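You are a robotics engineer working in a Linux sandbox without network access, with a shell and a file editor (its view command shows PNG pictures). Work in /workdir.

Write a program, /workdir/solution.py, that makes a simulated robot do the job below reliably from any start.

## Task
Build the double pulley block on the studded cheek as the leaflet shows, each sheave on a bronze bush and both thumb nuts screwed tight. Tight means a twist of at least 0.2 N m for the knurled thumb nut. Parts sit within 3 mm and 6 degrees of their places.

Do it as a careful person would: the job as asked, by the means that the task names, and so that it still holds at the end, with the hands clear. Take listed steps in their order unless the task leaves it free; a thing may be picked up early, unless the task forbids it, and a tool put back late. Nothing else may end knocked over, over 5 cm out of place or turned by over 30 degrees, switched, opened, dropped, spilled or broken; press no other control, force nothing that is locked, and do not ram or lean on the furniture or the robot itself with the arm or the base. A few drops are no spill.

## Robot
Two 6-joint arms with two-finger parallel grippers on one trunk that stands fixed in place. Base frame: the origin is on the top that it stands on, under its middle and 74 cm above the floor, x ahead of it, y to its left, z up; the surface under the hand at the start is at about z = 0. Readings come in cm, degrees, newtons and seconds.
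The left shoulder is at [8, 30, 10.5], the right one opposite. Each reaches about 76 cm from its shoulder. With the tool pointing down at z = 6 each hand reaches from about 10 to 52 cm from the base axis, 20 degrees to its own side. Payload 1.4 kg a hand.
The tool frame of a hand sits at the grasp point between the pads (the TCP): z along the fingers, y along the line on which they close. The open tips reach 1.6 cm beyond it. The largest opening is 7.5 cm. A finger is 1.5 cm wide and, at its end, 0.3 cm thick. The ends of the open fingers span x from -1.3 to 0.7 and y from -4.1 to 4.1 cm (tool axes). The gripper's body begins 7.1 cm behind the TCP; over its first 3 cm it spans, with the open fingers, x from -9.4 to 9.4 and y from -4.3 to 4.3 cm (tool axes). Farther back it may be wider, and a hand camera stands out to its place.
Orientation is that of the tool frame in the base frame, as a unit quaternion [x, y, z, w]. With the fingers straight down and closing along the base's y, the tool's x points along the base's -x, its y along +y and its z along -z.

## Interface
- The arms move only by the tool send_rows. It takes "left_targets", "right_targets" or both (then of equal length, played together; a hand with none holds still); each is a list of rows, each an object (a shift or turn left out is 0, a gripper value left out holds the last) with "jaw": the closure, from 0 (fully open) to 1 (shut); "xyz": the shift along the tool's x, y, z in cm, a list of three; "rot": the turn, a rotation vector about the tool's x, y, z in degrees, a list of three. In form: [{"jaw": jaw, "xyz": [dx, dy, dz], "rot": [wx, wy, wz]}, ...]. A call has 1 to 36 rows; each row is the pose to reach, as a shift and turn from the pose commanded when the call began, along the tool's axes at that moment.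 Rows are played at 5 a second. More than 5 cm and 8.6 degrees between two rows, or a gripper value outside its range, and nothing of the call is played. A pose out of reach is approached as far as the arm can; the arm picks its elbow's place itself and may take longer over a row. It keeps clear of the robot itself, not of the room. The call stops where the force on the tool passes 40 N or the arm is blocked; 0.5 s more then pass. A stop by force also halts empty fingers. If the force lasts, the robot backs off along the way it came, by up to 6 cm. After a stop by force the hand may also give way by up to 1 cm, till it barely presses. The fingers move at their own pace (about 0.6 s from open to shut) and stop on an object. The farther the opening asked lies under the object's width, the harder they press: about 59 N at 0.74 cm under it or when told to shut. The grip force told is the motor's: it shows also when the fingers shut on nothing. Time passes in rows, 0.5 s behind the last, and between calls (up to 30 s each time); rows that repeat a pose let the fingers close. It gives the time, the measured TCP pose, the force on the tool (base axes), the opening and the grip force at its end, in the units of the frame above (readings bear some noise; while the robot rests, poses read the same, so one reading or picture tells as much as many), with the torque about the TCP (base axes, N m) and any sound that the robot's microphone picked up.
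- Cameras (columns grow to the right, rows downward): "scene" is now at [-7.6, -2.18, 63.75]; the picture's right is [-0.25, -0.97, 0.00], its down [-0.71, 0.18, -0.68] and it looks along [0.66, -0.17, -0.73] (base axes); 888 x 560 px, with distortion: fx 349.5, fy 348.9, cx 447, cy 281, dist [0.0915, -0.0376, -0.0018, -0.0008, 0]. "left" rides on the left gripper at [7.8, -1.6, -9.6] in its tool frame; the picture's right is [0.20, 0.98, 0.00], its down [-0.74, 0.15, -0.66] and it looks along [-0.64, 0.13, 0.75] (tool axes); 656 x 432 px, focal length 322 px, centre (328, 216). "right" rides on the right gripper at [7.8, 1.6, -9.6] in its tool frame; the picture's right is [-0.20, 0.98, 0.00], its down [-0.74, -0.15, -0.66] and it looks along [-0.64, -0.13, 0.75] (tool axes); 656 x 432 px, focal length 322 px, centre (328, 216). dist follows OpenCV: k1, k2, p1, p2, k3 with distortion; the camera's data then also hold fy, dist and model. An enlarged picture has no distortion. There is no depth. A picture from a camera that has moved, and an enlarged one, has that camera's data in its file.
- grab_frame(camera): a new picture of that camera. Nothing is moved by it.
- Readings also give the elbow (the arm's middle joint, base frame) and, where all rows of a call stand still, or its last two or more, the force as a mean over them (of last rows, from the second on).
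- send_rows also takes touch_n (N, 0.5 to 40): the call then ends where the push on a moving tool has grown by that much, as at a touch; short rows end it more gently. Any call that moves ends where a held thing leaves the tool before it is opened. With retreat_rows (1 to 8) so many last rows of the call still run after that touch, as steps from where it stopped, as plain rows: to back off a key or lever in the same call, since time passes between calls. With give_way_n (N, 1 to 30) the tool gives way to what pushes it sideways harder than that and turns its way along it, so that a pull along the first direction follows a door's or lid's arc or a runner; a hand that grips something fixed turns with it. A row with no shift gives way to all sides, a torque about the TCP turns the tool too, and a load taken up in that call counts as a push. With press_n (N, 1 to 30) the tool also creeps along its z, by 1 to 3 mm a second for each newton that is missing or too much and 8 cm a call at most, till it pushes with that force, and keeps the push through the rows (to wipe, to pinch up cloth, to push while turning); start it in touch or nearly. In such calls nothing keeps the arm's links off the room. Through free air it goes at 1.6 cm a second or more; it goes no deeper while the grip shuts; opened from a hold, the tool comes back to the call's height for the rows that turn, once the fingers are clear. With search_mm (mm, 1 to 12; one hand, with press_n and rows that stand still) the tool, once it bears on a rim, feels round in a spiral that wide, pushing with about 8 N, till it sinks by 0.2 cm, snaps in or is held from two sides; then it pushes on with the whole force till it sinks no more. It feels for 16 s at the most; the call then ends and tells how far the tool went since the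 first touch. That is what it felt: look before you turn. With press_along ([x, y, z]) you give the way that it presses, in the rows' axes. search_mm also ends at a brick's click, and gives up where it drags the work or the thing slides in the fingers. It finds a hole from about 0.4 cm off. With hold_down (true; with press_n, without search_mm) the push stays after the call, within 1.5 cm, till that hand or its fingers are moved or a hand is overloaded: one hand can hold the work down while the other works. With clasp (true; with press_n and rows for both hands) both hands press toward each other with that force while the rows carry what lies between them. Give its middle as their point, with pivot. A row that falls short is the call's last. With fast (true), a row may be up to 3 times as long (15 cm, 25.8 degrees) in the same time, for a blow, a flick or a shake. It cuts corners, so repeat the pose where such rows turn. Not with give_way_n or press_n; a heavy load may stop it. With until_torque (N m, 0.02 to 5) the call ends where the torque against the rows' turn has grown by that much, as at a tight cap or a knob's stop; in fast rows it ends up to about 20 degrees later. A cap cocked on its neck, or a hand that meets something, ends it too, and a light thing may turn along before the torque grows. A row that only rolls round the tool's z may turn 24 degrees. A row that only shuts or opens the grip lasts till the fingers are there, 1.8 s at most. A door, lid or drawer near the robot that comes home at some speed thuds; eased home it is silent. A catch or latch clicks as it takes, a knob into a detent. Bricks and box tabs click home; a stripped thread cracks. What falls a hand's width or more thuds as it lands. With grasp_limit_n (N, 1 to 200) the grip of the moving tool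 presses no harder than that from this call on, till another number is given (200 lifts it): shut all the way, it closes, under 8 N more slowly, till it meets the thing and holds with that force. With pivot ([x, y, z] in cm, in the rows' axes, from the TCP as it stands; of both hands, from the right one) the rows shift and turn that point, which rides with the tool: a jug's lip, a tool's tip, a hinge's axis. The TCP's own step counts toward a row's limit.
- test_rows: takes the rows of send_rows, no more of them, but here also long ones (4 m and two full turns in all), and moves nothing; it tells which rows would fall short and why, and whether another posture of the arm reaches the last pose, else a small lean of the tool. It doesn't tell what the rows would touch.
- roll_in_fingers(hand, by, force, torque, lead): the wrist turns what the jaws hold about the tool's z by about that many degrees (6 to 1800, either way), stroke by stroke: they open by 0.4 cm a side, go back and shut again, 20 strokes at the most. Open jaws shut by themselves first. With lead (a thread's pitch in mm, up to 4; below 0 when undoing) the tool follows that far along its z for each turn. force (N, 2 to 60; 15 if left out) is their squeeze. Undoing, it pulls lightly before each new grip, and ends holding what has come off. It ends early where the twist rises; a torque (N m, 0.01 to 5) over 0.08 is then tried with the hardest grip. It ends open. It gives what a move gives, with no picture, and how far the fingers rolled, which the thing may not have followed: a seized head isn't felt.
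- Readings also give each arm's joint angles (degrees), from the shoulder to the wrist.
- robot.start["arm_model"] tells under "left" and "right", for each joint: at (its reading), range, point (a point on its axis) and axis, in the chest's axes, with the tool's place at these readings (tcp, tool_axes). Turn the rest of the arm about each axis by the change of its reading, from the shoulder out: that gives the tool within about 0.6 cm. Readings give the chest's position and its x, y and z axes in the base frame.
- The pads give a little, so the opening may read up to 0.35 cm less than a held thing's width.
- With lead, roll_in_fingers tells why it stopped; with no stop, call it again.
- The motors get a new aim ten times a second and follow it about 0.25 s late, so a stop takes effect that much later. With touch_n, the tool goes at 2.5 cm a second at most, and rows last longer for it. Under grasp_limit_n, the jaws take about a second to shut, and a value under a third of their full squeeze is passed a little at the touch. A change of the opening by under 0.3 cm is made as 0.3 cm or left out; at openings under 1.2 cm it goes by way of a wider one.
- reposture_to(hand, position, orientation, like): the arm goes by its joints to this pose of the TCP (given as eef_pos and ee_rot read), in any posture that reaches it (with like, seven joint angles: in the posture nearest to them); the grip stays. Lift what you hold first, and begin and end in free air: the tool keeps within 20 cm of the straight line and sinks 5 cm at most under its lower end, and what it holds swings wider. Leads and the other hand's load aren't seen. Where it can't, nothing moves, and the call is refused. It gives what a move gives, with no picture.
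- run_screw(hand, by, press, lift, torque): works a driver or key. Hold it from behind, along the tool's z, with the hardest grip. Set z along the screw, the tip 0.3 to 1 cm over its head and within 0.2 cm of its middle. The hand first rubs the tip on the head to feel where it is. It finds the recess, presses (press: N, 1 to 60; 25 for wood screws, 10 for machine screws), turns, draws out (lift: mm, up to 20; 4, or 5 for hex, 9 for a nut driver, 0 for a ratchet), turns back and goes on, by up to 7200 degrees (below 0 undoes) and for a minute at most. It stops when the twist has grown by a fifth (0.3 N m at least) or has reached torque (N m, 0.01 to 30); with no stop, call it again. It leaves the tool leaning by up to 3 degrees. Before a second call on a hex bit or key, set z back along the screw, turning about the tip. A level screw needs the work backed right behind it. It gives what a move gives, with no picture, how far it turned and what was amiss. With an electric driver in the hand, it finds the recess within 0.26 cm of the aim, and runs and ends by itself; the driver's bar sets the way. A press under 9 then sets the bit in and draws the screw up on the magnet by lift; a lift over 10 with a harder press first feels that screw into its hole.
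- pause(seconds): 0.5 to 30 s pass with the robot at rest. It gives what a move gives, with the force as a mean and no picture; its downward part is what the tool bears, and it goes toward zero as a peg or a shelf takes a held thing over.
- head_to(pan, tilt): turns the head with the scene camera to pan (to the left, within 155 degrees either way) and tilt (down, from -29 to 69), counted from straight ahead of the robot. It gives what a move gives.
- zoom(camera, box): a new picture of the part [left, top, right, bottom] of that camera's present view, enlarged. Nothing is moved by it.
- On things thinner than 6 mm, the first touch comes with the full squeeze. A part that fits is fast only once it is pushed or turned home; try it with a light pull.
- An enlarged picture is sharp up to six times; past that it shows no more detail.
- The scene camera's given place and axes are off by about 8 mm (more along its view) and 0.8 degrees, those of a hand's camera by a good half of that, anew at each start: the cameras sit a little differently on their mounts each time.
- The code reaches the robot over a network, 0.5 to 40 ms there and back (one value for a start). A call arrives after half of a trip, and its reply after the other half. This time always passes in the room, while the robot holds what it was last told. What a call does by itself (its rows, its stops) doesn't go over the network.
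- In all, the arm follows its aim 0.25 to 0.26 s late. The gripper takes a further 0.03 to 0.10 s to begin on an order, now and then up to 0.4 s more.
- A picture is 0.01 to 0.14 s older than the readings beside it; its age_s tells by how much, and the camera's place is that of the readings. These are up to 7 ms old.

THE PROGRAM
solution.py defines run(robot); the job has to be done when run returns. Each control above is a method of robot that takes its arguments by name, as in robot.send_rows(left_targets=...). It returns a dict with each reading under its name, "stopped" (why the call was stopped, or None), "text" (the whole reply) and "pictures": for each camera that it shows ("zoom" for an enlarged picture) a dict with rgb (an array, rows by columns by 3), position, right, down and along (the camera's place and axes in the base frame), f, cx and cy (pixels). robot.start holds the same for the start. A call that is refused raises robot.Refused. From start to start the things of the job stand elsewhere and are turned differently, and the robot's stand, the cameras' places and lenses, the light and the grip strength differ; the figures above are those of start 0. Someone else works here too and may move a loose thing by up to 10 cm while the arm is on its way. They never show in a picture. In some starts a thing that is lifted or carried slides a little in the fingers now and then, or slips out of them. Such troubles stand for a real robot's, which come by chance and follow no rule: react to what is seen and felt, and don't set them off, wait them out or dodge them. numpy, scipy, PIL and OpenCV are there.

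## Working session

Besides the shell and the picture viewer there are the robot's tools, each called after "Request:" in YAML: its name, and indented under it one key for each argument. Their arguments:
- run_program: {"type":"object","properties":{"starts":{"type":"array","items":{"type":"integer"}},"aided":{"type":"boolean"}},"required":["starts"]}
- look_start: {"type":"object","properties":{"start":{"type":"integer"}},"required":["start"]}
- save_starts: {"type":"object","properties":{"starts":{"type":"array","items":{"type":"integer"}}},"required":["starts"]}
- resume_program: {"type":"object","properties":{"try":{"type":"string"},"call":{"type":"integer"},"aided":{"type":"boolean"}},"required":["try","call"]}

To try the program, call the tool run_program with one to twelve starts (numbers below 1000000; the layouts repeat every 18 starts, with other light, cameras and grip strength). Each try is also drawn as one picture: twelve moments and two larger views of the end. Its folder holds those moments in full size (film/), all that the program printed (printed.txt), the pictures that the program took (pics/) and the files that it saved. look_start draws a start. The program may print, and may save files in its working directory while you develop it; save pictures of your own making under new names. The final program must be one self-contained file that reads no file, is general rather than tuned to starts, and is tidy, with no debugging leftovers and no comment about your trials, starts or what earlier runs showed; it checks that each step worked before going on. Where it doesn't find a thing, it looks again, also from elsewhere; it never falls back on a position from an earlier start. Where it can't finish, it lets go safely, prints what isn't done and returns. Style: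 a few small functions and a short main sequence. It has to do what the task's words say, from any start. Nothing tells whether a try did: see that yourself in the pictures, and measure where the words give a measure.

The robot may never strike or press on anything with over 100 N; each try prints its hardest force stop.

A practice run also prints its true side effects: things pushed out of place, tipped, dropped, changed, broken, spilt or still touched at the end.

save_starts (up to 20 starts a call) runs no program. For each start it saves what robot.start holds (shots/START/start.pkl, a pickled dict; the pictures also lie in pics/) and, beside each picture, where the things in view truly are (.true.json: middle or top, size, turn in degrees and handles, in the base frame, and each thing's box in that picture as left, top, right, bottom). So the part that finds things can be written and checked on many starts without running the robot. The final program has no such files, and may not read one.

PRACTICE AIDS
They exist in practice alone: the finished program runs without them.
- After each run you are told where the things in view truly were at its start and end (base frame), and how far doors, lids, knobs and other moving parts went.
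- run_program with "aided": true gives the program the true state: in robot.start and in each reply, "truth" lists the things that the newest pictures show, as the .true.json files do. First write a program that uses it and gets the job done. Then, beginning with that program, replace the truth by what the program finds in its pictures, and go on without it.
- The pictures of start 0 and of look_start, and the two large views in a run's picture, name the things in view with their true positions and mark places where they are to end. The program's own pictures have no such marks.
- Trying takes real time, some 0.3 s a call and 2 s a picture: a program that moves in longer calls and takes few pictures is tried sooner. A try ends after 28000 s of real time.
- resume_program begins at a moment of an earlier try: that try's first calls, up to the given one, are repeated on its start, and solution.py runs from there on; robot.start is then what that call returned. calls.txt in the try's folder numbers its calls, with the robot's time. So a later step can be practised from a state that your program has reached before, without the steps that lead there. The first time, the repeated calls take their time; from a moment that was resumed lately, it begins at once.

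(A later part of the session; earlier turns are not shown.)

```bash
cd /workdir && cat dev/src/60_survey.py | sed -n 1,400p; cat dev/src/10_poses.py
```

```text
# ---------------------------------------------------------------- the bench

class Bench:
    """The robot's hands and what is known of the things before it."""

    def __init__(self, robot):
        self.robot, self.things = robot, [Thing("pole", np.eye(4))]
        self.hands = {side: Hand(robot, side) for side in BASES}
        self.scene_error, self.sighted, self.refuted, self.pending, self.setbacks = np.eye(4), set(), [], None, 0

    def all(self, *kinds):
        return [thing for thing in self.things if thing.kind in kinds]

    @property
    def block(self):
        return self.all("cheek")[0]

    @property
    def holder(self):
        return next((hand for hand in self.hands.values() if hand.load), None)

    def other(self, hand):
        return next(other for other in self.hands.values() if other is not hand)

    def solids(self, *but):
        return [solid for thing in self.things if thing not in but for solid in thing.solids]

    def doubt(self, thing):
        """Has the thing looked for anew, rather elsewhere."""
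        thing.lost = True
        self.refuted.append(copy.copy(thing))

    def doubts(self, kind, pose):
        return sum(old.kind == kind and apart(old.pose, pose) < 2.5 and abs(tilt_of(old.pose) - tilt_of(pose)) < 20
                   for old in self.refuted)

    def correct(self, seen, drift):
        """Shifts all that only the scene camera has seen toward the drift of one thing, unless that was moved."""
        step = shift(*0.6 * drift * (norm(drift) < 2.5))
        self.scene_error = step @ self.scene_error
        for thing in self.things:
            if thing is not seen and thing.kind not in ("pole", "cheek"):
                thing.pose = step @ thing.pose


def drive(bench, hand, goal, opening=None):
    """Takes the hand to the goal by a free way."""
    other, opening = bench.other(hand), None if hand.load else opening
    solids = bench.solids(hand.load) + [Balls(body(other, other.joints, other.balls()))]
    for _ in range(2):
        way = route(hand, hand.joints, hand.joints_for(goal), hand.balls(opening), solids)
        hand.move(*way, opening=opening)
        if norm(difference(hand.pose, goal) * [1, 1, 1, 0.1, 0.1, 0.1]) < 3:
            return hand.settle(goal, 0.4)
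    raise Trouble(f"the {hand.side} arm did not get there")


def park(bench, hand):
    parked = hand.tool_pose(PARKED[hand.side] + [0, 0, 0, 0, 0, 90 if hand.load else 0])
    if norm(difference(hand.pose, parked)[:3]) > 3:
        drive(bench, hand, parked)


def travel(bench, hand, goal, opening=None):
    """Takes the hand to the goal, with the other arm out of the way."""
    park(bench, bench.other(hand))
    drive(bench, hand, goal, opening)


# ---------------------------------------------------------------- measuring with the hand cameras

VIEWPOINTS = [(0, 0, 1, -5), (0, 0, 1, 5), (60, 0, 2, 0), (0, 20, 3, 0), (-60, 0, 2, 0)]  # roll, lean, ahead, aside


def spread_for(thing, shifted, tilted):
    return [shifted] * 3 + [tilted, tilted, tilted if thing.kind in OBLONG or thing.toppled else 0]


def in_the_way(bench, thing):
    """The solids that may hide the thing: the hands, and whatever rises above its foot."""
    hands = bench.hands.values()
    others = bench.solids(thing, *(hand.load for hand in hands))
    higher = [solid for solid in others if solid.pose[2, 3] + solid.high[2] > thing.level + 0.1]
    return [solid for hand in hands for solid in hand.solids] + higher


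def locate(view, thing, reach, blockers):
    """The thing's pose in the view, within reach of where it was, and the quality of that fit."""
    start = upright(thing.pose, thing.pose[2, 3]) if thing.parts else thing.pose
    swivel = (12 if reach <= 2 else 80) if thing.kind in OBLONG or thing.toppled and thing.kind != "washer" else 0
    turns = [nudged(start, [0, 0, 0, 0, 0, yaw]) for yaw in range(-swivel, swivel + 1, 4)]
    guesses = [start]
    if reach:
        found = [pose for _, pose in search(view, thing.shape, turns, reach, 3, blockers)]
        wide = [reach / 3, reach / 3, 0.2, 1, 1, swivel / 10]
        guesses += found or [fit(view, thing.shape, start, wide, blockers, rounds=4)[0]]
    spread = [0.2, 0.2, 0.2, 0.15, 0.15, 2] if thing.parts else spread_for(thing, 0.2, 2)
    return max((fit(view, thing.shape, guess, spread, blockers) for guess in guesses), key=LAST)


def leaning_fits(view, stand, blockers=()):
    """Fits of a washer that leans on either post of a stand in that pose; the post tells its place even edge-on."""
    shape, blockers = SHAPES["washer"], list(blockers) + moved(SHAPES["stand"], stand)
    rings = [[stand @ shift(x) @ turn("z", yaw) @ LEANING for yaw in range(0, 360, 6)] for x in POSTS]
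    return [fit(view, shape, guess, [0.1, 0.1, 0.1, 2, 2, 2], blockers)
            for ring in rings for _, guess in search(view, shape, ring, 0.25, 1, blockers)]


def sight(bench, hand, thing, reach=0.0):
    """Measures the thing's pose with the hand's camera, and gives its drift. With no reach it only refines the pose."""
    view = hand.look(thing.middle, 2.4 * thing.shape[0].high[0] + 2 * reach + 2)
    fits = [locate(view, thing, reach, in_the_way(bench, thing))]
    for stand in bench.all("stand") if thing.kind == "washer" and thing.toppled and reach else ():
        place, _ = locate(view, stand, 3.5, hand.solids)
        fits += [(pose, quality + 0.05) for pose, quality in leaning_fits(view, place, hand.solids)]
    pose, quality = max(fits, key=LAST)
    if quality < (0.3 if not reach else 0.41 if thing.parts or thing.kind == "nut" else 0.5):
        bench.doubt(thing)
        raise Trouble(f"the {thing.kind} is not where it was")
    bench.sighted.add(thing.kind)
    if not thing.toppled and not thing.parts:
        pose = hand.learn(id(thing), pose, thing.level)
    drift, thing.pose = pose[:2, 3] - thing.pose[:2, 3], pose
    return drift


def wrong_way_up(hand, nut):
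    """Whether the nut's faces are the other way round than in its pose: only its underside is countersunk."""
    view = hand.look(nut.middle, 4)
    pose, _ = fit(view, nut.shape, nut.pose, [0.05, 0.05, 0.1, 0.5, 0.5, 0.5], hand.solids)
    underside = apply(inv(pose), view.eye)[2] < 0
    angles, radii = np.linspace(0, 2 * np.pi, 48, endpoint=False), np.arange(0.67, 0.35, -0.01)
    face = 0 if underside else height_of("nut")
    points = [[[radius * np.cos(angle), radius * np.sin(angle), face] for radius in radii] for angle in angles]
    colours = view.sample(view.pixels(apply(pose, points)))
    edges = radii[(norm(colours - np.median(colours[:, :8], axis=1, keepdims=True), axis=2) > 3).argmax(1)]
    return shows_face(pose, view.eye) and (np.median(edges[:24] + edges[24:]) > 0.99) != underside


def glance(bench, hand):
    """Corrects the block's place by what the camera sees of it past the load."""
    block = bench.block
    view = hand.look(block.middle, 17)
    pose, quality = fit(view, block.shape, block.pose, [0.15, 0.15, 0, 0, 0, 0], in_the_way(bench, block))
    if quality > 0.41:
        block.pose = pose


def check_hold(hand):
    """Measures how the load sits in the fingers."""
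    load = Thing(hand.load.kind, hand.held)
    view = hand.look(apply(hand.pose, load.middle), 2.4 * load.shape[0].high[0] + 3)
    view.pose, centred = hand.mount, shift(y=-load.middle[1]) @ hand.held
    pads = fingers(gripped_width(load.kind))
    fits = [fit(view, load.shape, centred, [0.2 * wide, 0.1, 0.2 * wide, 3, 3 * wide, 3], pads, rounds)
            for wide, rounds in ((1, 2), (3, 4))]
    pose, quality = fits[fits[1][1] > fits[0][1] + 0.05]
    if quality < 0.45:
        raise Trouble(f"the {load.kind} has shifted in the fingers")
    hand.held = pose


def check_seat(bench, hand, part):
    """Measures the block and how high the part lies on it, which has to be about as high as its seat."""
    block, play = bench.block, 0.3 if part.kind == "nut" else 0.15
    sight(bench, hand, block, 1.5)
    seated = Thing(part.kind, block.pose @ part.pose)
    view = hand.look(seated.middle, 2.4 * seated.shape[0].high[0] + 3)
    others = SHAPES["cheek"] + [solid for other in block.parts if other is not part for solid in other.solids]
    blockers = in_the_way(bench, block) + moved(others, block.pose)
    pose, quality = fit(view, seated.shape, seated.pose, [0.08, 0.08, play, 1, 1, 0], blockers)
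    height = (inv(block.pose) @ pose)[2, 3]
    if quality < (0.48 if part.kind == "nut" else 0.56) or abs(height - part.pose[2, 3]) > 2.3 * play:
        raise Trouble(f"the {part.kind} is not on its seat")
    return height


def visit(bench, hand, thing, number):
    """Takes the hand to one of the postures from which it sees the thing; it leans out if the thing is far."""
    roll, lean, ahead, aside = VIEWPOINTS[number % len(VIEWPOINTS)]
    above = shift(*thing.middle[:2], 5) @ turn("z", hand.swing_to(thing.middle))
    poses = [above @ turn("y", -lean - more) @ turn("z", roll) @ DOWN @ shift(ahead, aside, -6.5)
             for more in range(0, 41, 8)]
    costs = rate(hand, [[pose] for pose in poses], hand.balls(FULL_OPENING), bench.solids(hand.load))
    costs += range(len(poses))
    if costs.min() == np.inf:
        raise Trouble(f"the {hand.side} hand cannot get a view of the {thing.kind}")
    travel(bench, hand, poses[costs.argmin()], FULL_OPENING)


def calibrate(bench):
    """Looks at the cheek from several postures, which shows the errors of each arm's readings and of its place."""
    places = []
    for hand in bench.hands.values():
        hand.visit, misses = hand.visit + 1, 0
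        for number in range(len(VIEWPOINTS)):
            try:
                visit(bench, hand, bench.block, number)
                sight(bench, hand, bench.block, 2.0)
            except Trouble:
                misses += 1
                if misses > 2:
                    raise
        places.append(bench.block.pose[:2, 3].copy())
    bench.block.pose[:2, 3] = np.mean(places, axis=0)
    for hand, place in zip(bench.hands.values(), places):
        hand.base[:2] += np.clip(bench.block.pose[:2, 3] - place, -1.5, 1.5)


# ---------------------------------------------------------------- finding the things

COUNTS = {"cheek": 1, "hook plate": 1, "top cheek": 1, "stand": 1,
          "sheave": 2, "nut": 2, "washer": 2, "bush": 2, "spacer": 4}
# The right arm's joint angles and opening for looking over the bench; the left arm mirrors them.
LOOKOUTS = [([55, 25, 68, -15, 0, 0], 7.5), ([-15, -5, 98, -8, 0, -100], 7.5), ([-105, -5, 98, -8, 0, 100], 0.5),
            ([20, -5, 98, -8, 0, 0], 7.5), ([-70, -5, 98, -8, 0, 0], 7.5), ([-25, -5, 98, -8, 0, 0], 7.5)]


def slid(pose, eye, height):
    """The pose slid along the line of sight to that height."""
    ray = pose[:3, 3] - eye
    return shift(*ray * (height - pose[2, 3]) / ray[2]) @ pose


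def leaflet_guess(view):
    """The leaflet stands about where a pale face of its size, turned to the robot, stands out most."""
    pale = cv2.morphologyEx(view.lab[..., 0] - norm(view.lab[..., 1:], axis=2), cv2.MORPH_CLOSE, np.ones((15, 15)))
    pale, guesses = cv2.GaussianBlur(pale, (0, 0), 2), []
    steps = np.linspace(-1, 1, 9)
    border = np.array([(a, 0, b) for end in (-1, 1) for step in steps for a, b in ((end, step), (step, end))])
    rings = [apply(LEAFLET_FACE.pose, border * [21 + by, 0, 15 + by] + [0, 0, 15]) for by in (-1.5, 1.5)]
    places = np.array(list(itertools.product(np.arange(20, 90, 1.2), np.arange(-60, 60, 1.2), [0])))
    for yaw in range(-180, 1, 3):
        inside, outside = (view.sample(view.pixels(places[:, None] + apply(turn("z", yaw), ring)), pale)
                           for ring in rings)
        scores = np.tanh((inside - outside) / 25).mean(1)
        guesses.append((scores.max(), shift(*places[scores.argmax()]) @ turn("z", yaw)))
    score, guess = max(guesses, key=FIRST)
    if score < 0.35:
        raise Trouble("the leaflet is not in view")
    return guess


def find_leaflet(bench, view):
    """Fits the leaflet's outline. It stands upright on the bench, which shows the scene camera's height and tilt."""
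    guess = leaflet_guess(view)
    view.lab[..., 0] = cv2.morphologyEx(view.lab[..., 0], cv2.MORPH_CLOSE, np.ones((7, 7)))  # wipes out the print
    pose, quality = max((fit(view, [LEAFLET_FACE], slid(guess, view.eye, height), [1, 1, 1, 0.6, 0.6, 2], rounds=4)
                         for height in (-1.5, 0, 1.5)), key=LAST)
    if quality > 0.6:
        lean = difference(pose, upright(pose, 0)) * [0, 0, 0, 0.7, 0.7, 0]
        levelled, along = nudged(view.pose, lean) @ inv(view.pose), view.pose[:3, 2]
        bench.scene_error = shift(*-along * (levelled @ pose)[2, 3] / along[2]) @ levelled
    return Thing("leaflet", upright(slid(bench.scene_error @ pose, view.eye, 0), 0))


def scene_look(bench, box):
    picture = bench.robot.zoom(camera="scene", box=box)["pictures"]["zoom"]
    return View(picture, bench.scene_error @ camera_pose(picture))


def bench_views(bench, hand=None):
    """Enlarged pictures (middle, half width, view) of the squares of the bench that a camera shows."""
    lens = hand.lens if hand else bench.robot.grab_frame(camera="scene")["pictures"]["scene"]
    whole = View(lens, hand.pose @ hand.mount if hand else camera_pose(lens))
    if not bench.all("leaflet"):
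        bench.things.append(find_leaflet(bench, scene_look(bench, [0, 0, *whole.size.tolist()])))
    squares = [np.array([x, y, 0.0]) for x in range(-10, 71, 20) for y in range(-60, 61, 20)]
    squares = [middle for middle in squares
               if whole.shows(middle) and norm(middle[:2] - whole.eye[:2]) < 1.6 * whole.eye[2]
               and min(norm(middle - base) for base in BASES.values()) < 72
               and apply(inv(bench.all("leaflet")[0].pose), middle)[1] < 24]
    return [(middle, 10, hand.look(middle, 30) if hand else scene_look(bench, whole.box_round(middle, 30)))
            for middle in squares]


def stand_view(bench, number):
    """A close look at the washers' stand, with the camera's pose taken from the stand."""
    stand = bench.all("stand")[0]
    hand = min(bench.hands.values(), key=lambda hand: norm(stand.middle - hand.base))
    visit(bench, hand, stand, number)
    view = hand.look(stand.middle, 18)
    view.pose = stand.pose @ inv(locate(view, stand, 3.5, hand.solids)[0]) @ view.pose
    return stand.pose[:3, 3], 5, view


def outlooks(bench, missing):
    """Sets of pictures of the bench, each from elsewhere or with an arm elsewhere, while things are missing."""
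    yield bench_views(bench)
    for number in (2, 4, 3):
        with contextlib.suppress(Trouble):
            if "washer" in missing() and bench.all("stand"):
                yield [stand_view(bench, number)]
    for (joints, opening), (side, sign) in itertools.product(LOOKOUTS, (("right", 1), ("left", -1))):
        with contextlib.suppress(Trouble):
            hand = bench.hands[side]
            if missing():
                varied = np.add(joints, [6 * bench.setbacks * (-1) ** bench.setbacks, 0, 0, 0, 0, 0])
                travel(bench, hand, hand.tool_pose(varied * [sign, 1, 1, 1, 1, sign]), opening)
                yield bench_views(bench)
            if missing():
                yield bench_views(bench, hand)


def shows_face(pose, eye):
    return abs(pose[:3, 2] @ (pose[:3, 3] - eye)) > 0.3 * norm(pose[:3, 3] - eye)


def candidates(views, shape, turns, blockers):
    """The best (merit, pose, view) for the shape, which lies in one of the given turns."""
    guesses, toppled = [], tilt_of(turns[0]) > 20
    for middle, half, view in views:
        count = int(half * (1.8 if toppled else shape[0].high[2]) / (0.15 * view.eye[2])) + 1
        for x, y in itertools.product((np.arange(count) * 2 + 1 - count) * half / count, repeat=2):
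            poses = [pose for pose in shift(*middle + [x, y, 0]) @ turns if toppled or shows_face(pose, view.eye)]
            if poses:
                guesses += [(score, pose, view) for score, pose in search(view, shape, poses, half / count + 0.2, 3)]
    guesses = ((score, pose, view) for score, pose, view in sorted(guesses, key=FIRST, reverse=True)
               if not hidden(pose[None, :3, 3] + [0, 0, 1], view.eye, blockers))
    for score, guess, view in itertools.islice(guesses, 20 if shape[0].high[0] < 2 else 8):
        pose, quality = fit(view, shape, guess, [0.2, 0.2, 0.3, 1, 1, 3 if len(turns) > 1 else 0], rounds=1)
        yield score + quality, pose, view


def hook_mismatch(view, pose):
    """How far the colour where the hook would be differs from that of the plate."""
    face, hook = (view.colours(apply(pose, points)) for points in (circle(1.5, 0.8) + [2.3, 0, 0], HOOK_LINE))
    return np.percentile(norm((hook - np.median(face, axis=0)) * [0.5, 1, 1], axis=1), 70)


def colour_mismatch(view, kind, pose):
    """From 0 to 1, how far a thing is from its colour: yellow metal, grey steel, the blue cheek or the dark stand."""
    _, half_width, height = SHAPES[kind][0].high
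    light, _, yellow = np.median(view.colours(apply(pose, circle(0.8 * half_width, height / 2))), axis=0)
    excess = {"bush": 22 - yellow, "nut": 22 - yellow, "spacer": yellow - 12, "washer": yellow - 12,
              "top cheek": yellow + 12, "hook plate": -10 - yellow,
              "stand": light - 0.75 * np.median(view.lab[::8, ::8, 0])}
    return np.clip(excess.get(kind, 0) / 15, 0, 1)


def stands_out(view, thing):
    """From 0 to 1, how clearly a round part lies by itself on plain bench."""
    inside, around = (view.colours(circle(radius, 0) + thing.middle)
                      for radius in (0.5, gripped_width(thing.kind) / 2 + 1.5))
    contrast, clutter = (norm(colours - np.median(around, axis=0), axis=1) for colours in (inside, around))
    return np.clip(np.median(contrast) / (1.5 * np.percentile(clutter, 80) + 0.1) - 1, 0, 1)


def finds_of(bench, views, kind, toppled):
    """Likely (merit, kind, pose, eye) for things of the kind, upright or toppled. A top cheek may be the hook plate."""
    known = bench.block if kind == "cheek" and bench.all(kind) else Thing(kind, np.eye(4))
    height = {"top cheek": 1.8, "washer": 1.5}.get(kind, 0)
    yaws = range(-90, 90, 9) if kind in OBLONG else [0]
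    turns = [shift(z=height) @ turn("z", yaw_of(known.pose) + yaw) for yaw in yaws]
    if toppled:
        turns = [on_its_side(kind, yaw) for yaw in range(0, 180, 15)]
    shape = known.shape[:1] if kind == "stand" else known.shape
    for merit, pose, view in candidates(views, shape, turns, bench.all("leaflet")[0].solids):
        if toppled:
            merit = 0.6 + merit / 3 + 0.12 * stands_out(view, Thing(kind, pose))
        ends = (pose, pose @ turn("z", 180)) if kind == "top cheek" else ()
        hooks = [("hook plate", end, hook_mismatch(view, end) / 10) for end in ends]
        for name, place, flaw in [(kind, pose, 0)] + hooks:
            score = merit - 0.4 * colour_mismatch(view, name, place)
            if score > (0.68 if known.parts else 0.95) and flaw < 1.2:
                yield score - flaw, name, place, view.eye


def leaning_washers(bench, views):
    """Likely (merit, kind, pose, eye) for washers that lean on the stand's posts."""
    for stand, (middle, half, view) in itertools.product(bench.all("stand"), views):
        for pose, quality in leaning_fits(view, stand.pose) if abs(stand.middle - middle)[:2].max() < half + 1 else ():
            if quality > 0.65 and shows_face(pose, view.eye):
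                yield 1.5 * quality, "washer", pose, view.eye


def laid_down(kind, pose, eye, things):
    """The thing, slid along the line of sight until it rests on what is beneath it."""
    dip = Thing(kind, pose).resting_on(0).pose[2, 3]
    racks = [thing.solids[0] for thing in things if thing.kind == "rack"]
    props = [(2.2, post) for thing in things if thing.kind == "stand" and not dip for post in thing.solids[1:]]
    props += [(0.8, thing.solids[0]) for thing in things if thing.kind in ("stand", "rack")]
    if kind in PLATES[1:]:
        props = [(1.8, rack) for rack in racks or [Box([-200, -200, 0], [200, 200, 1])]]
    for level, prop in props:
        resting = slid(pose, eye, level + dip)
        over = apply(inv(prop.pose), resting[:3, 3])
        if ((prop.low < over) & (over < prop.high))[:2].all():
            return Thing(kind, resting).resting_on(level)
    return Thing(kind, slid(pose, eye, dip)).resting_on(0)


def sort_out(bench, finds, things, wanted):
    """Adds to the things the best finds that neither overlap nor hide each other, as many of each kind as wanted."""
    def rank(find):
        merit, kind, pose, _ = find
        return (OBLONG + (kind,)).index(kind), 0.15 * bench.doubts(kind, pose) - merit

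    def distinct(thing, other):
        one_view = thing.kind == "washer" or norm(eyes[thing] - eyes.get(other, 0)) < 1
# ---------------------------------------------------------------- poses and kinematics

BASES = {"left": (6.0, 30.0, 10.5), "right": (6.0, -30.0, 10.5)}
UPPER_ARM, FOREARM, WRIST, TOOL = 26.4, (24.5, 0.0, 6.0), 7.4, (4.4, 0.0, 16.63)
JOINT_RANGES = np.array([[-145, 145], [-88, 118], [22, 175], [-178, -2], [-88, 88], [-118, 118]])
LONGEST_SPAN = 51.5


def shift(x=0.0, y=0.0, z=0.0):
    pose = np.eye(4)
    pose[:3, 3] = x, y, z
    return pose


def turn(axis, degrees):
    i, j = {"x": (1, 2), "y": (2, 0), "z": (0, 1)}[axis]
    pose = np.eye(4)
    pose[i, i] = pose[j, j] = np.cos(np.radians(degrees))
    pose[j, i] = np.sin(np.radians(degrees))
    pose[i, j] = -pose[j, i]
    return pose


def make_pose(position, rotation):
    pose = shift(*position)
    pose[:3, :3] = rotation.as_matrix()
    return pose


def apply(pose, points):
    return np.asarray(points) @ pose[:3, :3].T + pose[:3, 3]


def nudged(pose, step):
    """The pose shifted by step[:3] and turned about its own origin by step[3:]."""
    turned = Rotation.from_rotvec(step[3:], degrees=True) * Rotation.from_matrix(pose[:3, :3])
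    return make_pose(pose[:3, 3] + step[:3], turned)


def difference(start, end):
    """The step that nudges start to end."""
    spin = Rotation.from_matrix(end[:3, :3] @ start[:3, :3].T).as_rotvec(degrees=True)
    return np.r_[end[:3, 3] - start[:3, 3], spin]


def tilt_of(pose):
    return np.degrees(np.arccos(np.clip(pose[2, 2], -1, 1)))


def yaw_of(pose):
    return np.degrees(np.arctan2(pose[1, 0], pose[0, 0]))


def apart(a, b):
    """The level distance between two poses."""
    return norm(a[:2, 3] - b[:2, 3])


class Arm:
    """The kinematics of an arm whose joints stand beyond their readings by the offsets."""

    def __init__(self, side):
        self.side, self.base, self.offsets = side, np.array(BASES[side]), np.zeros(6)

    def links(self, joints):
        """The frames of shoulder, elbow, forearm end and tool."""
        shoulder = shift(*self.base) @ turn("z", joints[0]) @ shift(2.0) @ turn("y", joints[1])
        elbow = shoulder @ shift(z=UPPER_ARM) @ turn("y", joints[2] - 90)
        forearm = elbow @ shift(*FOREARM) @ turn("y", joints[3])
        wrist = forearm @ shift(z=-WRIST) @ turn("x", joints[4]) @ turn("z", joints[5]) @ turn("y", 180)
        return shoulder, elbow, forearm, wrist @ shift(*TOOL)

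    def tool_pose(self, joints):
        return self.links(joints)[-1]

    def swing_to(self, point):
        return np.degrees(np.arctan2(point[1] - self.base[1], point[0] - self.base[0]))

    def joints_for(self, tool):
        """The joint angles for a tool pose; the elbow comes out just past its range where the arm is too short."""
        wrist = apply(tool, np.negative(TOOL))
        swing = self.swing_to(wrist)
        rest = turn("z", -swing) @ tool @ turn("y", 180)
        pitch = np.arctan2(rest[0, 2], rest[2, 2])
        out = norm((wrist - self.base)[:2]) - 2.0 + WRIST * np.sin(pitch)
        up = wrist[2] - self.base[2] + WRIST * np.cos(pitch)
        span, lower = min(np.hypot(out, up), LONGEST_SPAN), norm(FOREARM)
        cosines = [(span**2 + UPPER_ARM**2 - lower**2) / (2 * span * UPPER_ARM),
                   (span**2 - UPPER_ARM**2 - lower**2) / (2 * lower * UPPER_ARM)]
        lift, bend = np.arccos(np.clip(cosines, -1, 1))
        shoulder, elbow = np.arctan2(out, up) - lift, bend + np.arctan2(FOREARM[2], FOREARM[0])
        rest_angles = [shoulder, elbow, pitch + np.pi / 2 - shoulder - elbow,
                       -np.arcsin(np.clip(rest[1, 2], -1, 1)), np.arctan2(rest[1, 0], rest[1, 1])]
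        return np.r_[swing, np.degrees(rest_angles)]

    def stops(self, margin=0.0):
        """The lowest and the highest joint angles, with a margin."""
        offsets = self.offsets * [1, 1, 0, 1, 1, 1]
        return JOINT_RANGES[:, 0] + offsets + margin, JOINT_RANGES[:, 1] + offsets - margin
```

```bash
cd /workdir && cat dev/build.py; ls dev; cat dev/harness*.py 2>/dev/null | head -150
```

```text
import glob,sys
parts=sorted(glob.glob('/workdir/dev/src/*.py'))
text='\n\n\n'.join(open(f).read().strip('\n') for f in parts)+'\n'
open('/workdir/dev/lib.py','w').write(text)
if 'final' in sys.argv: open('/workdir/solution.py','w').write(text)
print(len(text.splitlines()),'lines')
__pycache__
base.py
build.py
dbg.py
ed.py
err1.py
err2.py
exp.py
final_v1.py
final_v2.py
fing.py
geo1.py
geo2.py
geo3.py
geo4.py
harness.py
kin.py
kin0.py
lay.py
lg.sh
lib.py
lib_pre.py
mont.py
ov.py
pv.py
sm.sh
sol_dev.py
sol_f.py
sol_probe.py
sol_r.py
sol_w.py
src
src_ctx3
src_ctx4
src_ctx5
src_ctx6
src_ctx7a
src_v1
sv.py
t1.py
t10.py
t11.py
t12.py
t13.py
t14.py
t15.py
t16.py
t17.py
t18.py
t19.py
t2.py
t20.py
t21.py
t22.py
t23.py
t24.py
t25.py
t26.py
t3.py
t30.py
t31.py
t32.py
t33.py
t34.py
t35.py
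t36.py
t37.py
t38.py
t39.py
t4.py
t40.py
t41.py
t42.py
t43.py
t44.py
t45.py
t46.py
t47.py
t48.py
t5.py
t50.py
t51.py
t52.py
t53.py
t54.py
t55.py
t56.py
t57.py
t6.py
t7.py
t8.py
t9.py
tl.py
vis0.py
"""dev harness: logs to log.txt, saves overlays, checkpoints"""
import os; os.environ['OMP_NUM_THREADS']='1'; os.environ['OPENBLAS_NUM_THREADS']='1'
import sys; sys.path.insert(0,'/workdir/dev')
import lib, dbg, re, traceback, inspect
from dbg import *
cv2.setNumThreads(1)
class S: n=0; t=0.; t0=time.time(); truth={}; k=0; last=None; q=0; r=None
RUN='runs' in os.getcwd()
LOG=open('log.txt','w',buffering=1) if RUN else sys.stdout
def log(*a): print('[%d %.0f]'%(S.n,S.t),*a,file=LOG)
class Rob:
    def __init__(s,r): s.r=r; s.start=r.start; s.Refused=r.Refused
    def __getattr__(s,name):
        f=getattr(s.r,name)
        def call(**k):
            r=f(**k); S.n+=1; S.t=r.get('time',S.t); S.last=r
            if name=='send_rows': S.r=r
            if r.get('stopped'): log('STOPPED',name,r['stopped'][:150])
            for l in r['text'].split('\n'):
                if re.search('sound|heard|click|thud|crack',l): log('SOUND',l[:150])
                if re.search('short|reach|blocked',l) and name=='send_rows': log('SHORT',l[:330])
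            return r
        return call
def caller(n=2): return sys._getframe(n).f_code.co_name
def truth_near(kind,P):
    tr=[t for t in (S.last or {}).get('truth',[]) if NAMES.get(t['name'])==kind]
    return min((true_pose(t) for t in tr),key=lambda T:apart(T,P),default=None)
def rel(hand,thing):
    if not hand.load or thing.kind!='cheek' or hand.load is thing: return ''
    L=hand.pose@hand.held; tb=truth_near('cheek',thing.pose); 
    tr=[true_pose(t) for t in (S.last or {}).get('truth',[]) if NAMES.get(t['name'])==hand.load.kind]
    if tb is None or not tr: return ''
    tl=max(tr,key=lambda T:T[2,3])
    if (tb[:3,0]@thing.pose[:3,0])<0: tb=tb@turn('z',180)
    B=shift(*thing.pose[:3,3])@turn('z',yaw_of(thing.pose))
    e=(inv(tb)@tl)[:3,3]-(inv(B)@L)[:3,3]
    e=hand.pose[:3,:3].T@B[:3,:3]@e
    dy=((yaw_of(inv(tb)@tl)-yaw_of(inv(B)@L))+90)%180-90
    return 'REL %s %s %.2f %.2f %.2f%s'%(hand.side[0],hand.load.kind.replace(' ','_'),*e,' yaw %.1f'%dy if hand.load.kind in PLATES else '')
def patch():
    fit0=lib.fit
    def fit(view,shape,pose,spread,blockers=(),*a,**k):
        F,q=fit0(view,shape,pose,spread,blockers,*a,**k); best=getattr(view,'best',-1)
        if q>best and RUN and len(blockers):
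            view.best=q; S.q=q
            try:
                im=overlay(view,moved(shape,F),blockers,crop=False,text='%d q%.2f'%(S.n,q)); cv2.imwrite('d%04d.jpg'%S.n,im,[1,80])
            except Exception as e: pass
        return F,q
    lib.fit=fit
    sight0=lib.sight
    def sight(bench,hand,thing,*a,**k):
        P=thing.pose; S.q=0
        try: return sight0(bench,hand,thing,*a,**k)
        finally:
            tr=truth_near(thing.kind,thing.pose)
            log(' see',hand.side[0],thing.kind,'q%.2f'%S.q,difference(P,thing.pose),'z%.2f tilt%.1f'%(thing.pose[2,3],tilt_of(thing.pose)),'' if tr is None else 'true%s'%(tr[:2,3]-thing.pose[:2,3]),rel(hand,thing))
    lib.sight=sight
    gl0=lib.glance
    def glance(bench,hand):
        P=bench.block.pose; S.q=0; gl0(bench,hand); L=inv(bench.block.pose)@hand.pose@hand.held
        log(' glance q%.2f'%S.q,difference(P,bench.block.pose)[:2],'off',L[:3,3],rel(hand,bench.block))
    lib.glance=glance
    hold0=lib.check_hold
    def check_hold(hand,*a,**k):
        P=hand.held; S.q=0
        try: return hold0(hand,*a,**k)
        finally: log(' hold',hand.load.kind,'q%.2f'%S.q,difference(P,hand.held),'op',hand.opening)
    lib.check_hold=check_hold
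    seat0=lib.check_seat
    def check_seat(bench,hand,part):
        h=-1
        try: h=seat0(bench,hand,part); return h
        finally: log(' seat',part.kind,'q%.2f'%S.q,'dz %.2f'%(h-part.pose[2,3]))
    lib.check_seat=check_seat
    f0=lib.Hand.move
    def move(self,*poses,**k):
        try: return f0(self,*poses,**k)
        finally:
            r=S.r; log('   mv',self.side[0],len(poses),self.pose[:3,3],'miss',difference(poses[-1],self.pose),'F',r[self.side+'_ft_force'],'Mz',r[self.side+'_moment'][2],'op',self.opening,caller(2) if caller(2) not in('set_opening',) else caller(3))
    lib.Hand.move=move
    g0=lib.choose_grasp
    def choose_grasp(bench,thing,seat):
        h,G=g0(bench,thing,seat); log(' grasp',thing.kind,h.side,thing.pose[:3,3],'tilt%.0f lean%.0f'%(tilt_of(thing.pose),180-tilt_of(G))); return h,G
    lib.choose_grasp=choose_grasp
    p0=lib.screwing_plan
    def screwing_plan(*a):
        h,rolls,hl,F=p0(*a); log(' plan',h.side,rolls[0],rolls[-1],'lean%.0f'%(180-tilt_of(F)),hl.joints_for(F).round()); return h,rolls,hl,F
    lib.screwing_plan=screwing_plan
    st0=lib.stroke
    def stroke(*a):
        o=st0(*a); log(' stroke %.0f'%o[0],o[1:], 'z%.2f'%a[1][2,3],'from home',a[1][:2,3]-a[2]); return o
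    lib.stroke=stroke
    so0=lib.sort_out
    def sort_out(bench,finds,th,wanted):
        T=so0(bench,finds,th,wanted)
        def merit(t): return max([f[0] for f in finds if f[1]==t.kind and apart(f[2],t.pose)<2],default=0)
        txt=(' '.join('%s(%.0f,%.0f,%.1f%s)%.0f'%(t.kind[:2],*t.pose[:3,3],' T%.0f'%tilt_of(t.pose) if tilt_of(t.pose)>8 else '',100*merit(t)) for t in T[1:]))
        if txt!=getattr(S,'sort',''): log(' SORT',txt)
        S.sort=txt; return T
    lib.sort_out=sort_out
    a0=lib.attempt
    def attempt(bench,step):
        i=[s[1] for s in lib.STEPS].index(step); checkpoint(bench,str(i)); log('STEP',i,lib.STEPS[i][0]); return a0(bench,step)
    lib.attempt=attempt
    def pr(*a):
        if a[0]=='Setback:':
            tb=traceback.extract_tb(a[1].__traceback__); log('SETBACK',*([] if isinstance(a[1],Trouble) else ['Error',type(a[1]),tb[-1]]),a[1],'<',' '.join(f.name for f in tb if 'lib' in f.filename))
        else: log('PRINT',*a)
        print('[%d]'%S.n,*a)
    lib.print=pr
def checkpoint(bench,tag):
    r=bench.robot; bench.robot=None
    for h in bench.hands.values(): h.robot=None
    pickle.dump((bench,S.n),open('cp_%s.pkl'%tag,'wb')); bench.robot=r
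    for h in bench.hands.values(): h.robot=r
    log('CHECKPOINT',tag,'real %.0f cpu %.0f'%(time.time()-S.t0,time.process_time()),*[h.offsets.round(1) for h in bench.hands.values()],(bench.hands['left'].base-BASES['left'])[:2].round(1))
def restore(f,robot):
    bench,S.n=pickle.load(open(f,'rb')); bench.robot=robot
    for h in bench.hands.values(): h.robot=robot
    return bench
def go_on(B,first,last=99):
    try:
        for name,step in lib.STEPS[first:last]:
            if not lib.attempt(B,step): break
        checkpoint(B,'end'); lib.clear_hands(B,True)
    except Exception: log(traceback.format_exc()); print('failed',traceback.format_exc()[-300:])
def full(robot):
    patch()
    try: lib.run(Rob(robot))
    except Exception: log(traceback.format_exc()); print('failed',traceback.format_exc()[-300:])
def start_no(): return int(re.search(r'start(\d+)',os.getcwd()).group(1))
```

View /workdir/runs/046_start1035/film.png

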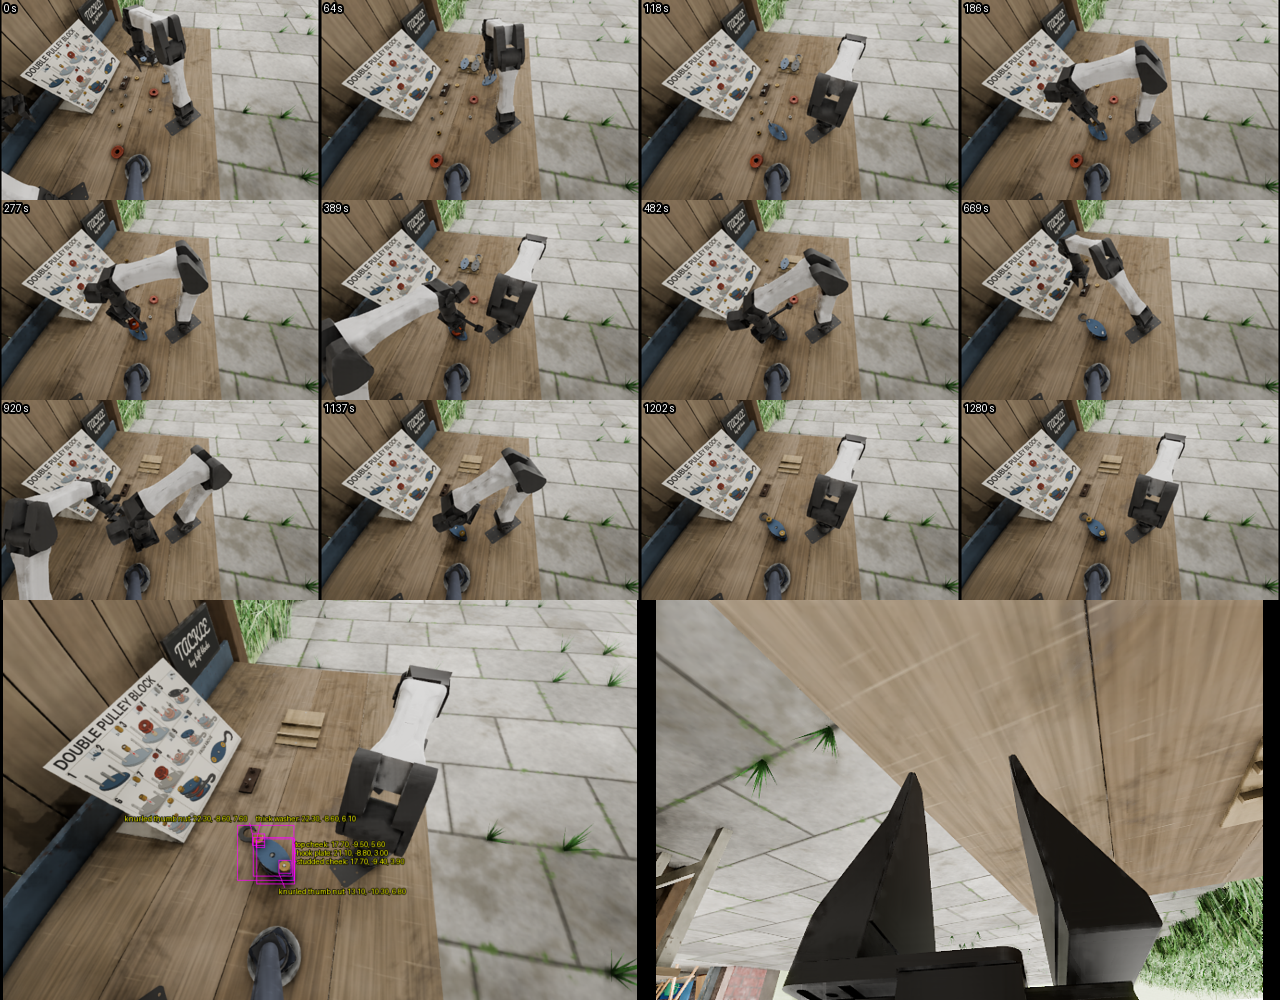

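```bash
cd /workdir && cat dev/t56.py | head -70; cat dev/sol_r.py; cat dev/sol_probe.py | head -30; grep -n "class Thing" -A60 dev/src/20_shapes.py | head -110
```

```text
# offline planning over layouts
from dbg import *
import lib
class FH(Arm):
    def __init__(s,side,off):
        super().__init__(side); s.offsets=np.array([0,0,0,off,0,0.]); s.load=None; s.opening=7.5; s.joints=PARKED[side].copy()
    pose=property(lambda s:s.tool_pose(s.joints))
    balls=Hand.balls
    def move(s,*t,opening=None,**k):
        for i,P in enumerate(t):
            b=body(s,s.joints_for(P),s.balls(opening)); g=min((x.gap(apply(inv(x.pose),b[:,:3]))-b[:,3]).min() for x in TRUE.solids[:2]); G[i==len(t)-1].append(g)
        s.joints=s.joints_for(t[-1]); s.opening=opening or s.opening; return {'stopped':None}
    def settle(s,t,*a): s.move(t)
off=float(sys.argv[1])
for s in map(int,sys.argv[2:] or range(18)):
    B=Bench.__new__(Bench); B.things=fake_things(s); TRUE=copy.copy(B.all('leaflet')[0]); G=[[99],[99]]; L=B.all('leaflet')[0]; L.pose=L.pose@shift(float(os.environ.get('DX',0)),float(os.environ.get('DY',0))); B.hands={k:FH(k,off) for k in BASES}; B.setbacks=0; B.refuted=[]; B.sighted=set(); out=[]; t0=time.time()
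    blk=B.block; spot=work_spot(blk,B.solids(blk)); out.append('(%.0f,%.0f,%.0f)'%(*spot[:2,3],yaw_of(spot)))
    def carry(th,seat):
        h,local=choose_grasp(B,th,seat); travel(B,h,hover_for(th,th.pose@local),approach_opening(th.kind)); q=h.joints_for(th.pose@local); h.move(th.pose@local); h.move(hover_for(th,th.pose@local))
        h.load,h.held,h.opening=th,inv(local),gripped_width(th.kind)
        yaw=seat_option(h,th.kind,h.held,seat,B.solids(th)); low=seat@turn('z',yaw)@inv(h.held)
        over=shift(z=3)@low if th.kind=='cheek' else viewing_pose(h.side,th.kind,shift(z=8.205-seat[2,3])@low)
        try: travel(B,h,over)
        finally: h.load=None
        h.move(shift(z=max(9.1-apply(low,[0,0,1.6])[2],0))@low); h.joints=np.clip(h.joints,*h.stops())
        lean=180-tilt_of(local); g=min(G[0]),min(G[1]); G[:]=[99],[99]
        if min(g)<5: out.append('%s%s'%(th.kind[:2],h.side[0].upper())+('/%.0f'%lean if lean>1 else '')+'[%.1f %.1f]'%g)
        return yaw
    try:
        if spot is not blk.pose: carry(blk,spot); blk.pose=spot
        for h in B.hands.values():
            for n in range(5):
                try: visit(B,h,blk,n)
                except Trouble as e: out.append('V%s%d!'%(h.side[0],n))
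    except Trouble as e: out.append('CHEEK! %s'%e)
    for k,x,z in STEPS:
        th=min(B.all(k),key=lambda t:apart(t.pose,blk.pose)); seat=shift(x*STUD_X,0,z); yaw=0
        try: yaw=carry(th,blk.pose@seat)
        except Trouble as e: out.append('%s! %s'%(k.upper(),e)); [setattr(h,'joints',PARKED[h.side].copy()) for h in B.hands.values()]
        B.things.remove(th); blk.parts.append(Thing(k,seat@turn('z',yaw)))
    for i in (0,1):
        nut,other=sorted(blk.parts[-2:],key=lambda n:n.pose[0,3]*blk.parts[4].pose[0,0],reverse=bool(i))
        try:
            h,rolls,hl,F=screwing_plan(B.hands.values(),blk.pose@shift(nut.pose[0,3],0,NUT_SEAT),blk.pose@other.pose,B.solids())
            pass
            travel(B,hl,shift(z=3)@F,NUT_OPENING); hl.move(F,opening=FORK_OPENING); drive(B,h,shift(z=2.5)@nut_grip(h,blk.pose@nut.pose,rolls[0]),NUT_OPENING)
            park(B,h); hl.move(shift(z=3)@F); park(B,hl)
        except Trouble as e: out.append('TIGHT! %s'%e)
        nut.pose[2,3]=NUT_SEAT
    print(s,*out,'T[%.0f %.0f]'%(min(G[0]),min(G[1])),'%.0fs'%(time.time()-t0),flush=True)
import sys; sys.path.insert(0,'/workdir/dev')
from harness import *
def run(robot):
    patch(); robot=Rob(robot); B=restore('/workdir/runs/034_start115/cp_16.pkl',robot); S.n=635
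    r=robot.pause(seconds=0.5)
    for h in B.hands.values(): h.note(r)
    B.things.remove(min(B.all('nut'),key=lambda t:t.pose[0,3])); B.block.parts.append(Thing('nut',shift(STUD_X,0,6.25)))
    B.block.parts[-1].pose[2,3]=6.25
    lib.attempt(B,lib.STEPS[17][1])
    hook=next(p for p in B.block.parts if p.kind=='hook plate')
    import functools
    s0=lib.stroke; n=[0]
    def stroke(*a):
        n[0]+=1
        if n[0]>7: raise SystemExit
        return s0(*a)
    lib.stroke=stroke
    try: lib.tighten(B,at_hook=bool(hook.pose[0,0]>0))
    except SystemExit: pass
import sys; sys.path.insert(0,'/workdir/dev')
from harness import *
import itertools
def run(robot):
    B=lib.Bench(robot); lib.make_room(B); h=B.hands['right']; a=Arm('right')
    def pose(r,z,roll,lean,sw=-45): return shift(6,-30,z)@turn('z',sw)@shift(r)@turn('z',roll)@turn('y',-lean)@DOWN
    h.move(pose(30,20,0,0)); h.move(pose(30,20,0,0)); out=[]
    for op in (6.6,2.9):
        h.set_opening(op); start=h.reading
        for z,lean in itertools.product((1.8,4,7,11,17),(-20,0,20)):
            for rolls in [[r] for r in range(-110,111,20)]:
                P=[]
                for roll in rolls: P+=[pose(26,z,roll,lean),pose(6,z,roll,lean)]
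                rows=[difference(np.eye(4),inv(start)@p).tolist() for p in P]
                try: r=robot.test_rows(right_targets=[{'xyz':s[:3],'rot':s[3:]} for s in rows]); t=r['text']
                except Exception as e: t='REF '+str(e)
                out.append((op,z,lean,list(rolls),t))
    pickle.dump(out,open('probe.pkl','wb')); 
162:class Thing:
163-    """A thing on the bench; the poses of the parts that it carries are given in its own frame."""
164-
165-    def __init__(self, kind, pose):
166-        self.kind, self.pose, self.parts, self.lost = kind, pose, [], False
167-        self.level = self.lowest
168-
169-    @property
170-    def shape(self):
171-        return SHAPES[self.kind] + [solid for part in self.parts for solid in part.solids]
172-
173-    @property
174-    def solids(self):
175-        return moved(self.shape, self.pose)
176-
177-    @property
178-    def toppled(self):
179-        return tilt_of(self.pose) > 20
180-
181-    @property
182-    def middle(self):
183-        return apply(self.pose, [0, 0, height_of(self.kind) / 2])
184-
185-    @property
186-    def lowest(self):
187-        dip = SHAPES[self.kind][0].high[0] * norm(self.pose[:2, 2])
188-        return self.pose[2, 3] + min(self.pose[2, 2] * height_of(self.kind), 0) - dip
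189-
190-    def resting_on(self, level):
191-        """The like thing put straight down on the level, exactly upright unless it is toppled."""
192-        if self.toppled:
193-            return Thing(self.kind, shift(z=level - self.lowest) @ self.pose)
194-        return Thing(self.kind, upright(self.pose, level))
195-
196-
197-def upright(pose, level):
198-    return shift(*pose[:2, 3], level) @ turn("z", yaw_of(pose))
199-
200-
201-def on_its_side(kind, yaw):
202-    """The pose of a round part that lies on its side at the origin, with its top toward the yaw."""
203-    return shift(z=SHAPES[kind][0].high[0]) @ turn("z", yaw) @ turn("y", 90) @ shift(z=-height_of(kind) / 2)
204-
205-
206-def turned_over(kind, pose):
207-    return pose @ shift(z=height_of(kind)) @ turn("x", 180)
208-
209-
210-def height_of(kind):
211-    return max(solid.high[2] for solid in SHAPES[kind])
212-
213-
214-def gripped_width(kind):
215-    return 2 * SHAPES[kind][kind == "cheek"].high[1]
216-
217-
218-def hidden(points, eye, solids):
219-    """Which of the points the solids hide from the eye."""
220-    result = np.zeros(len(points), bool)
221-    for solid in solids:
222-        into = inv(solid.pose)
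```

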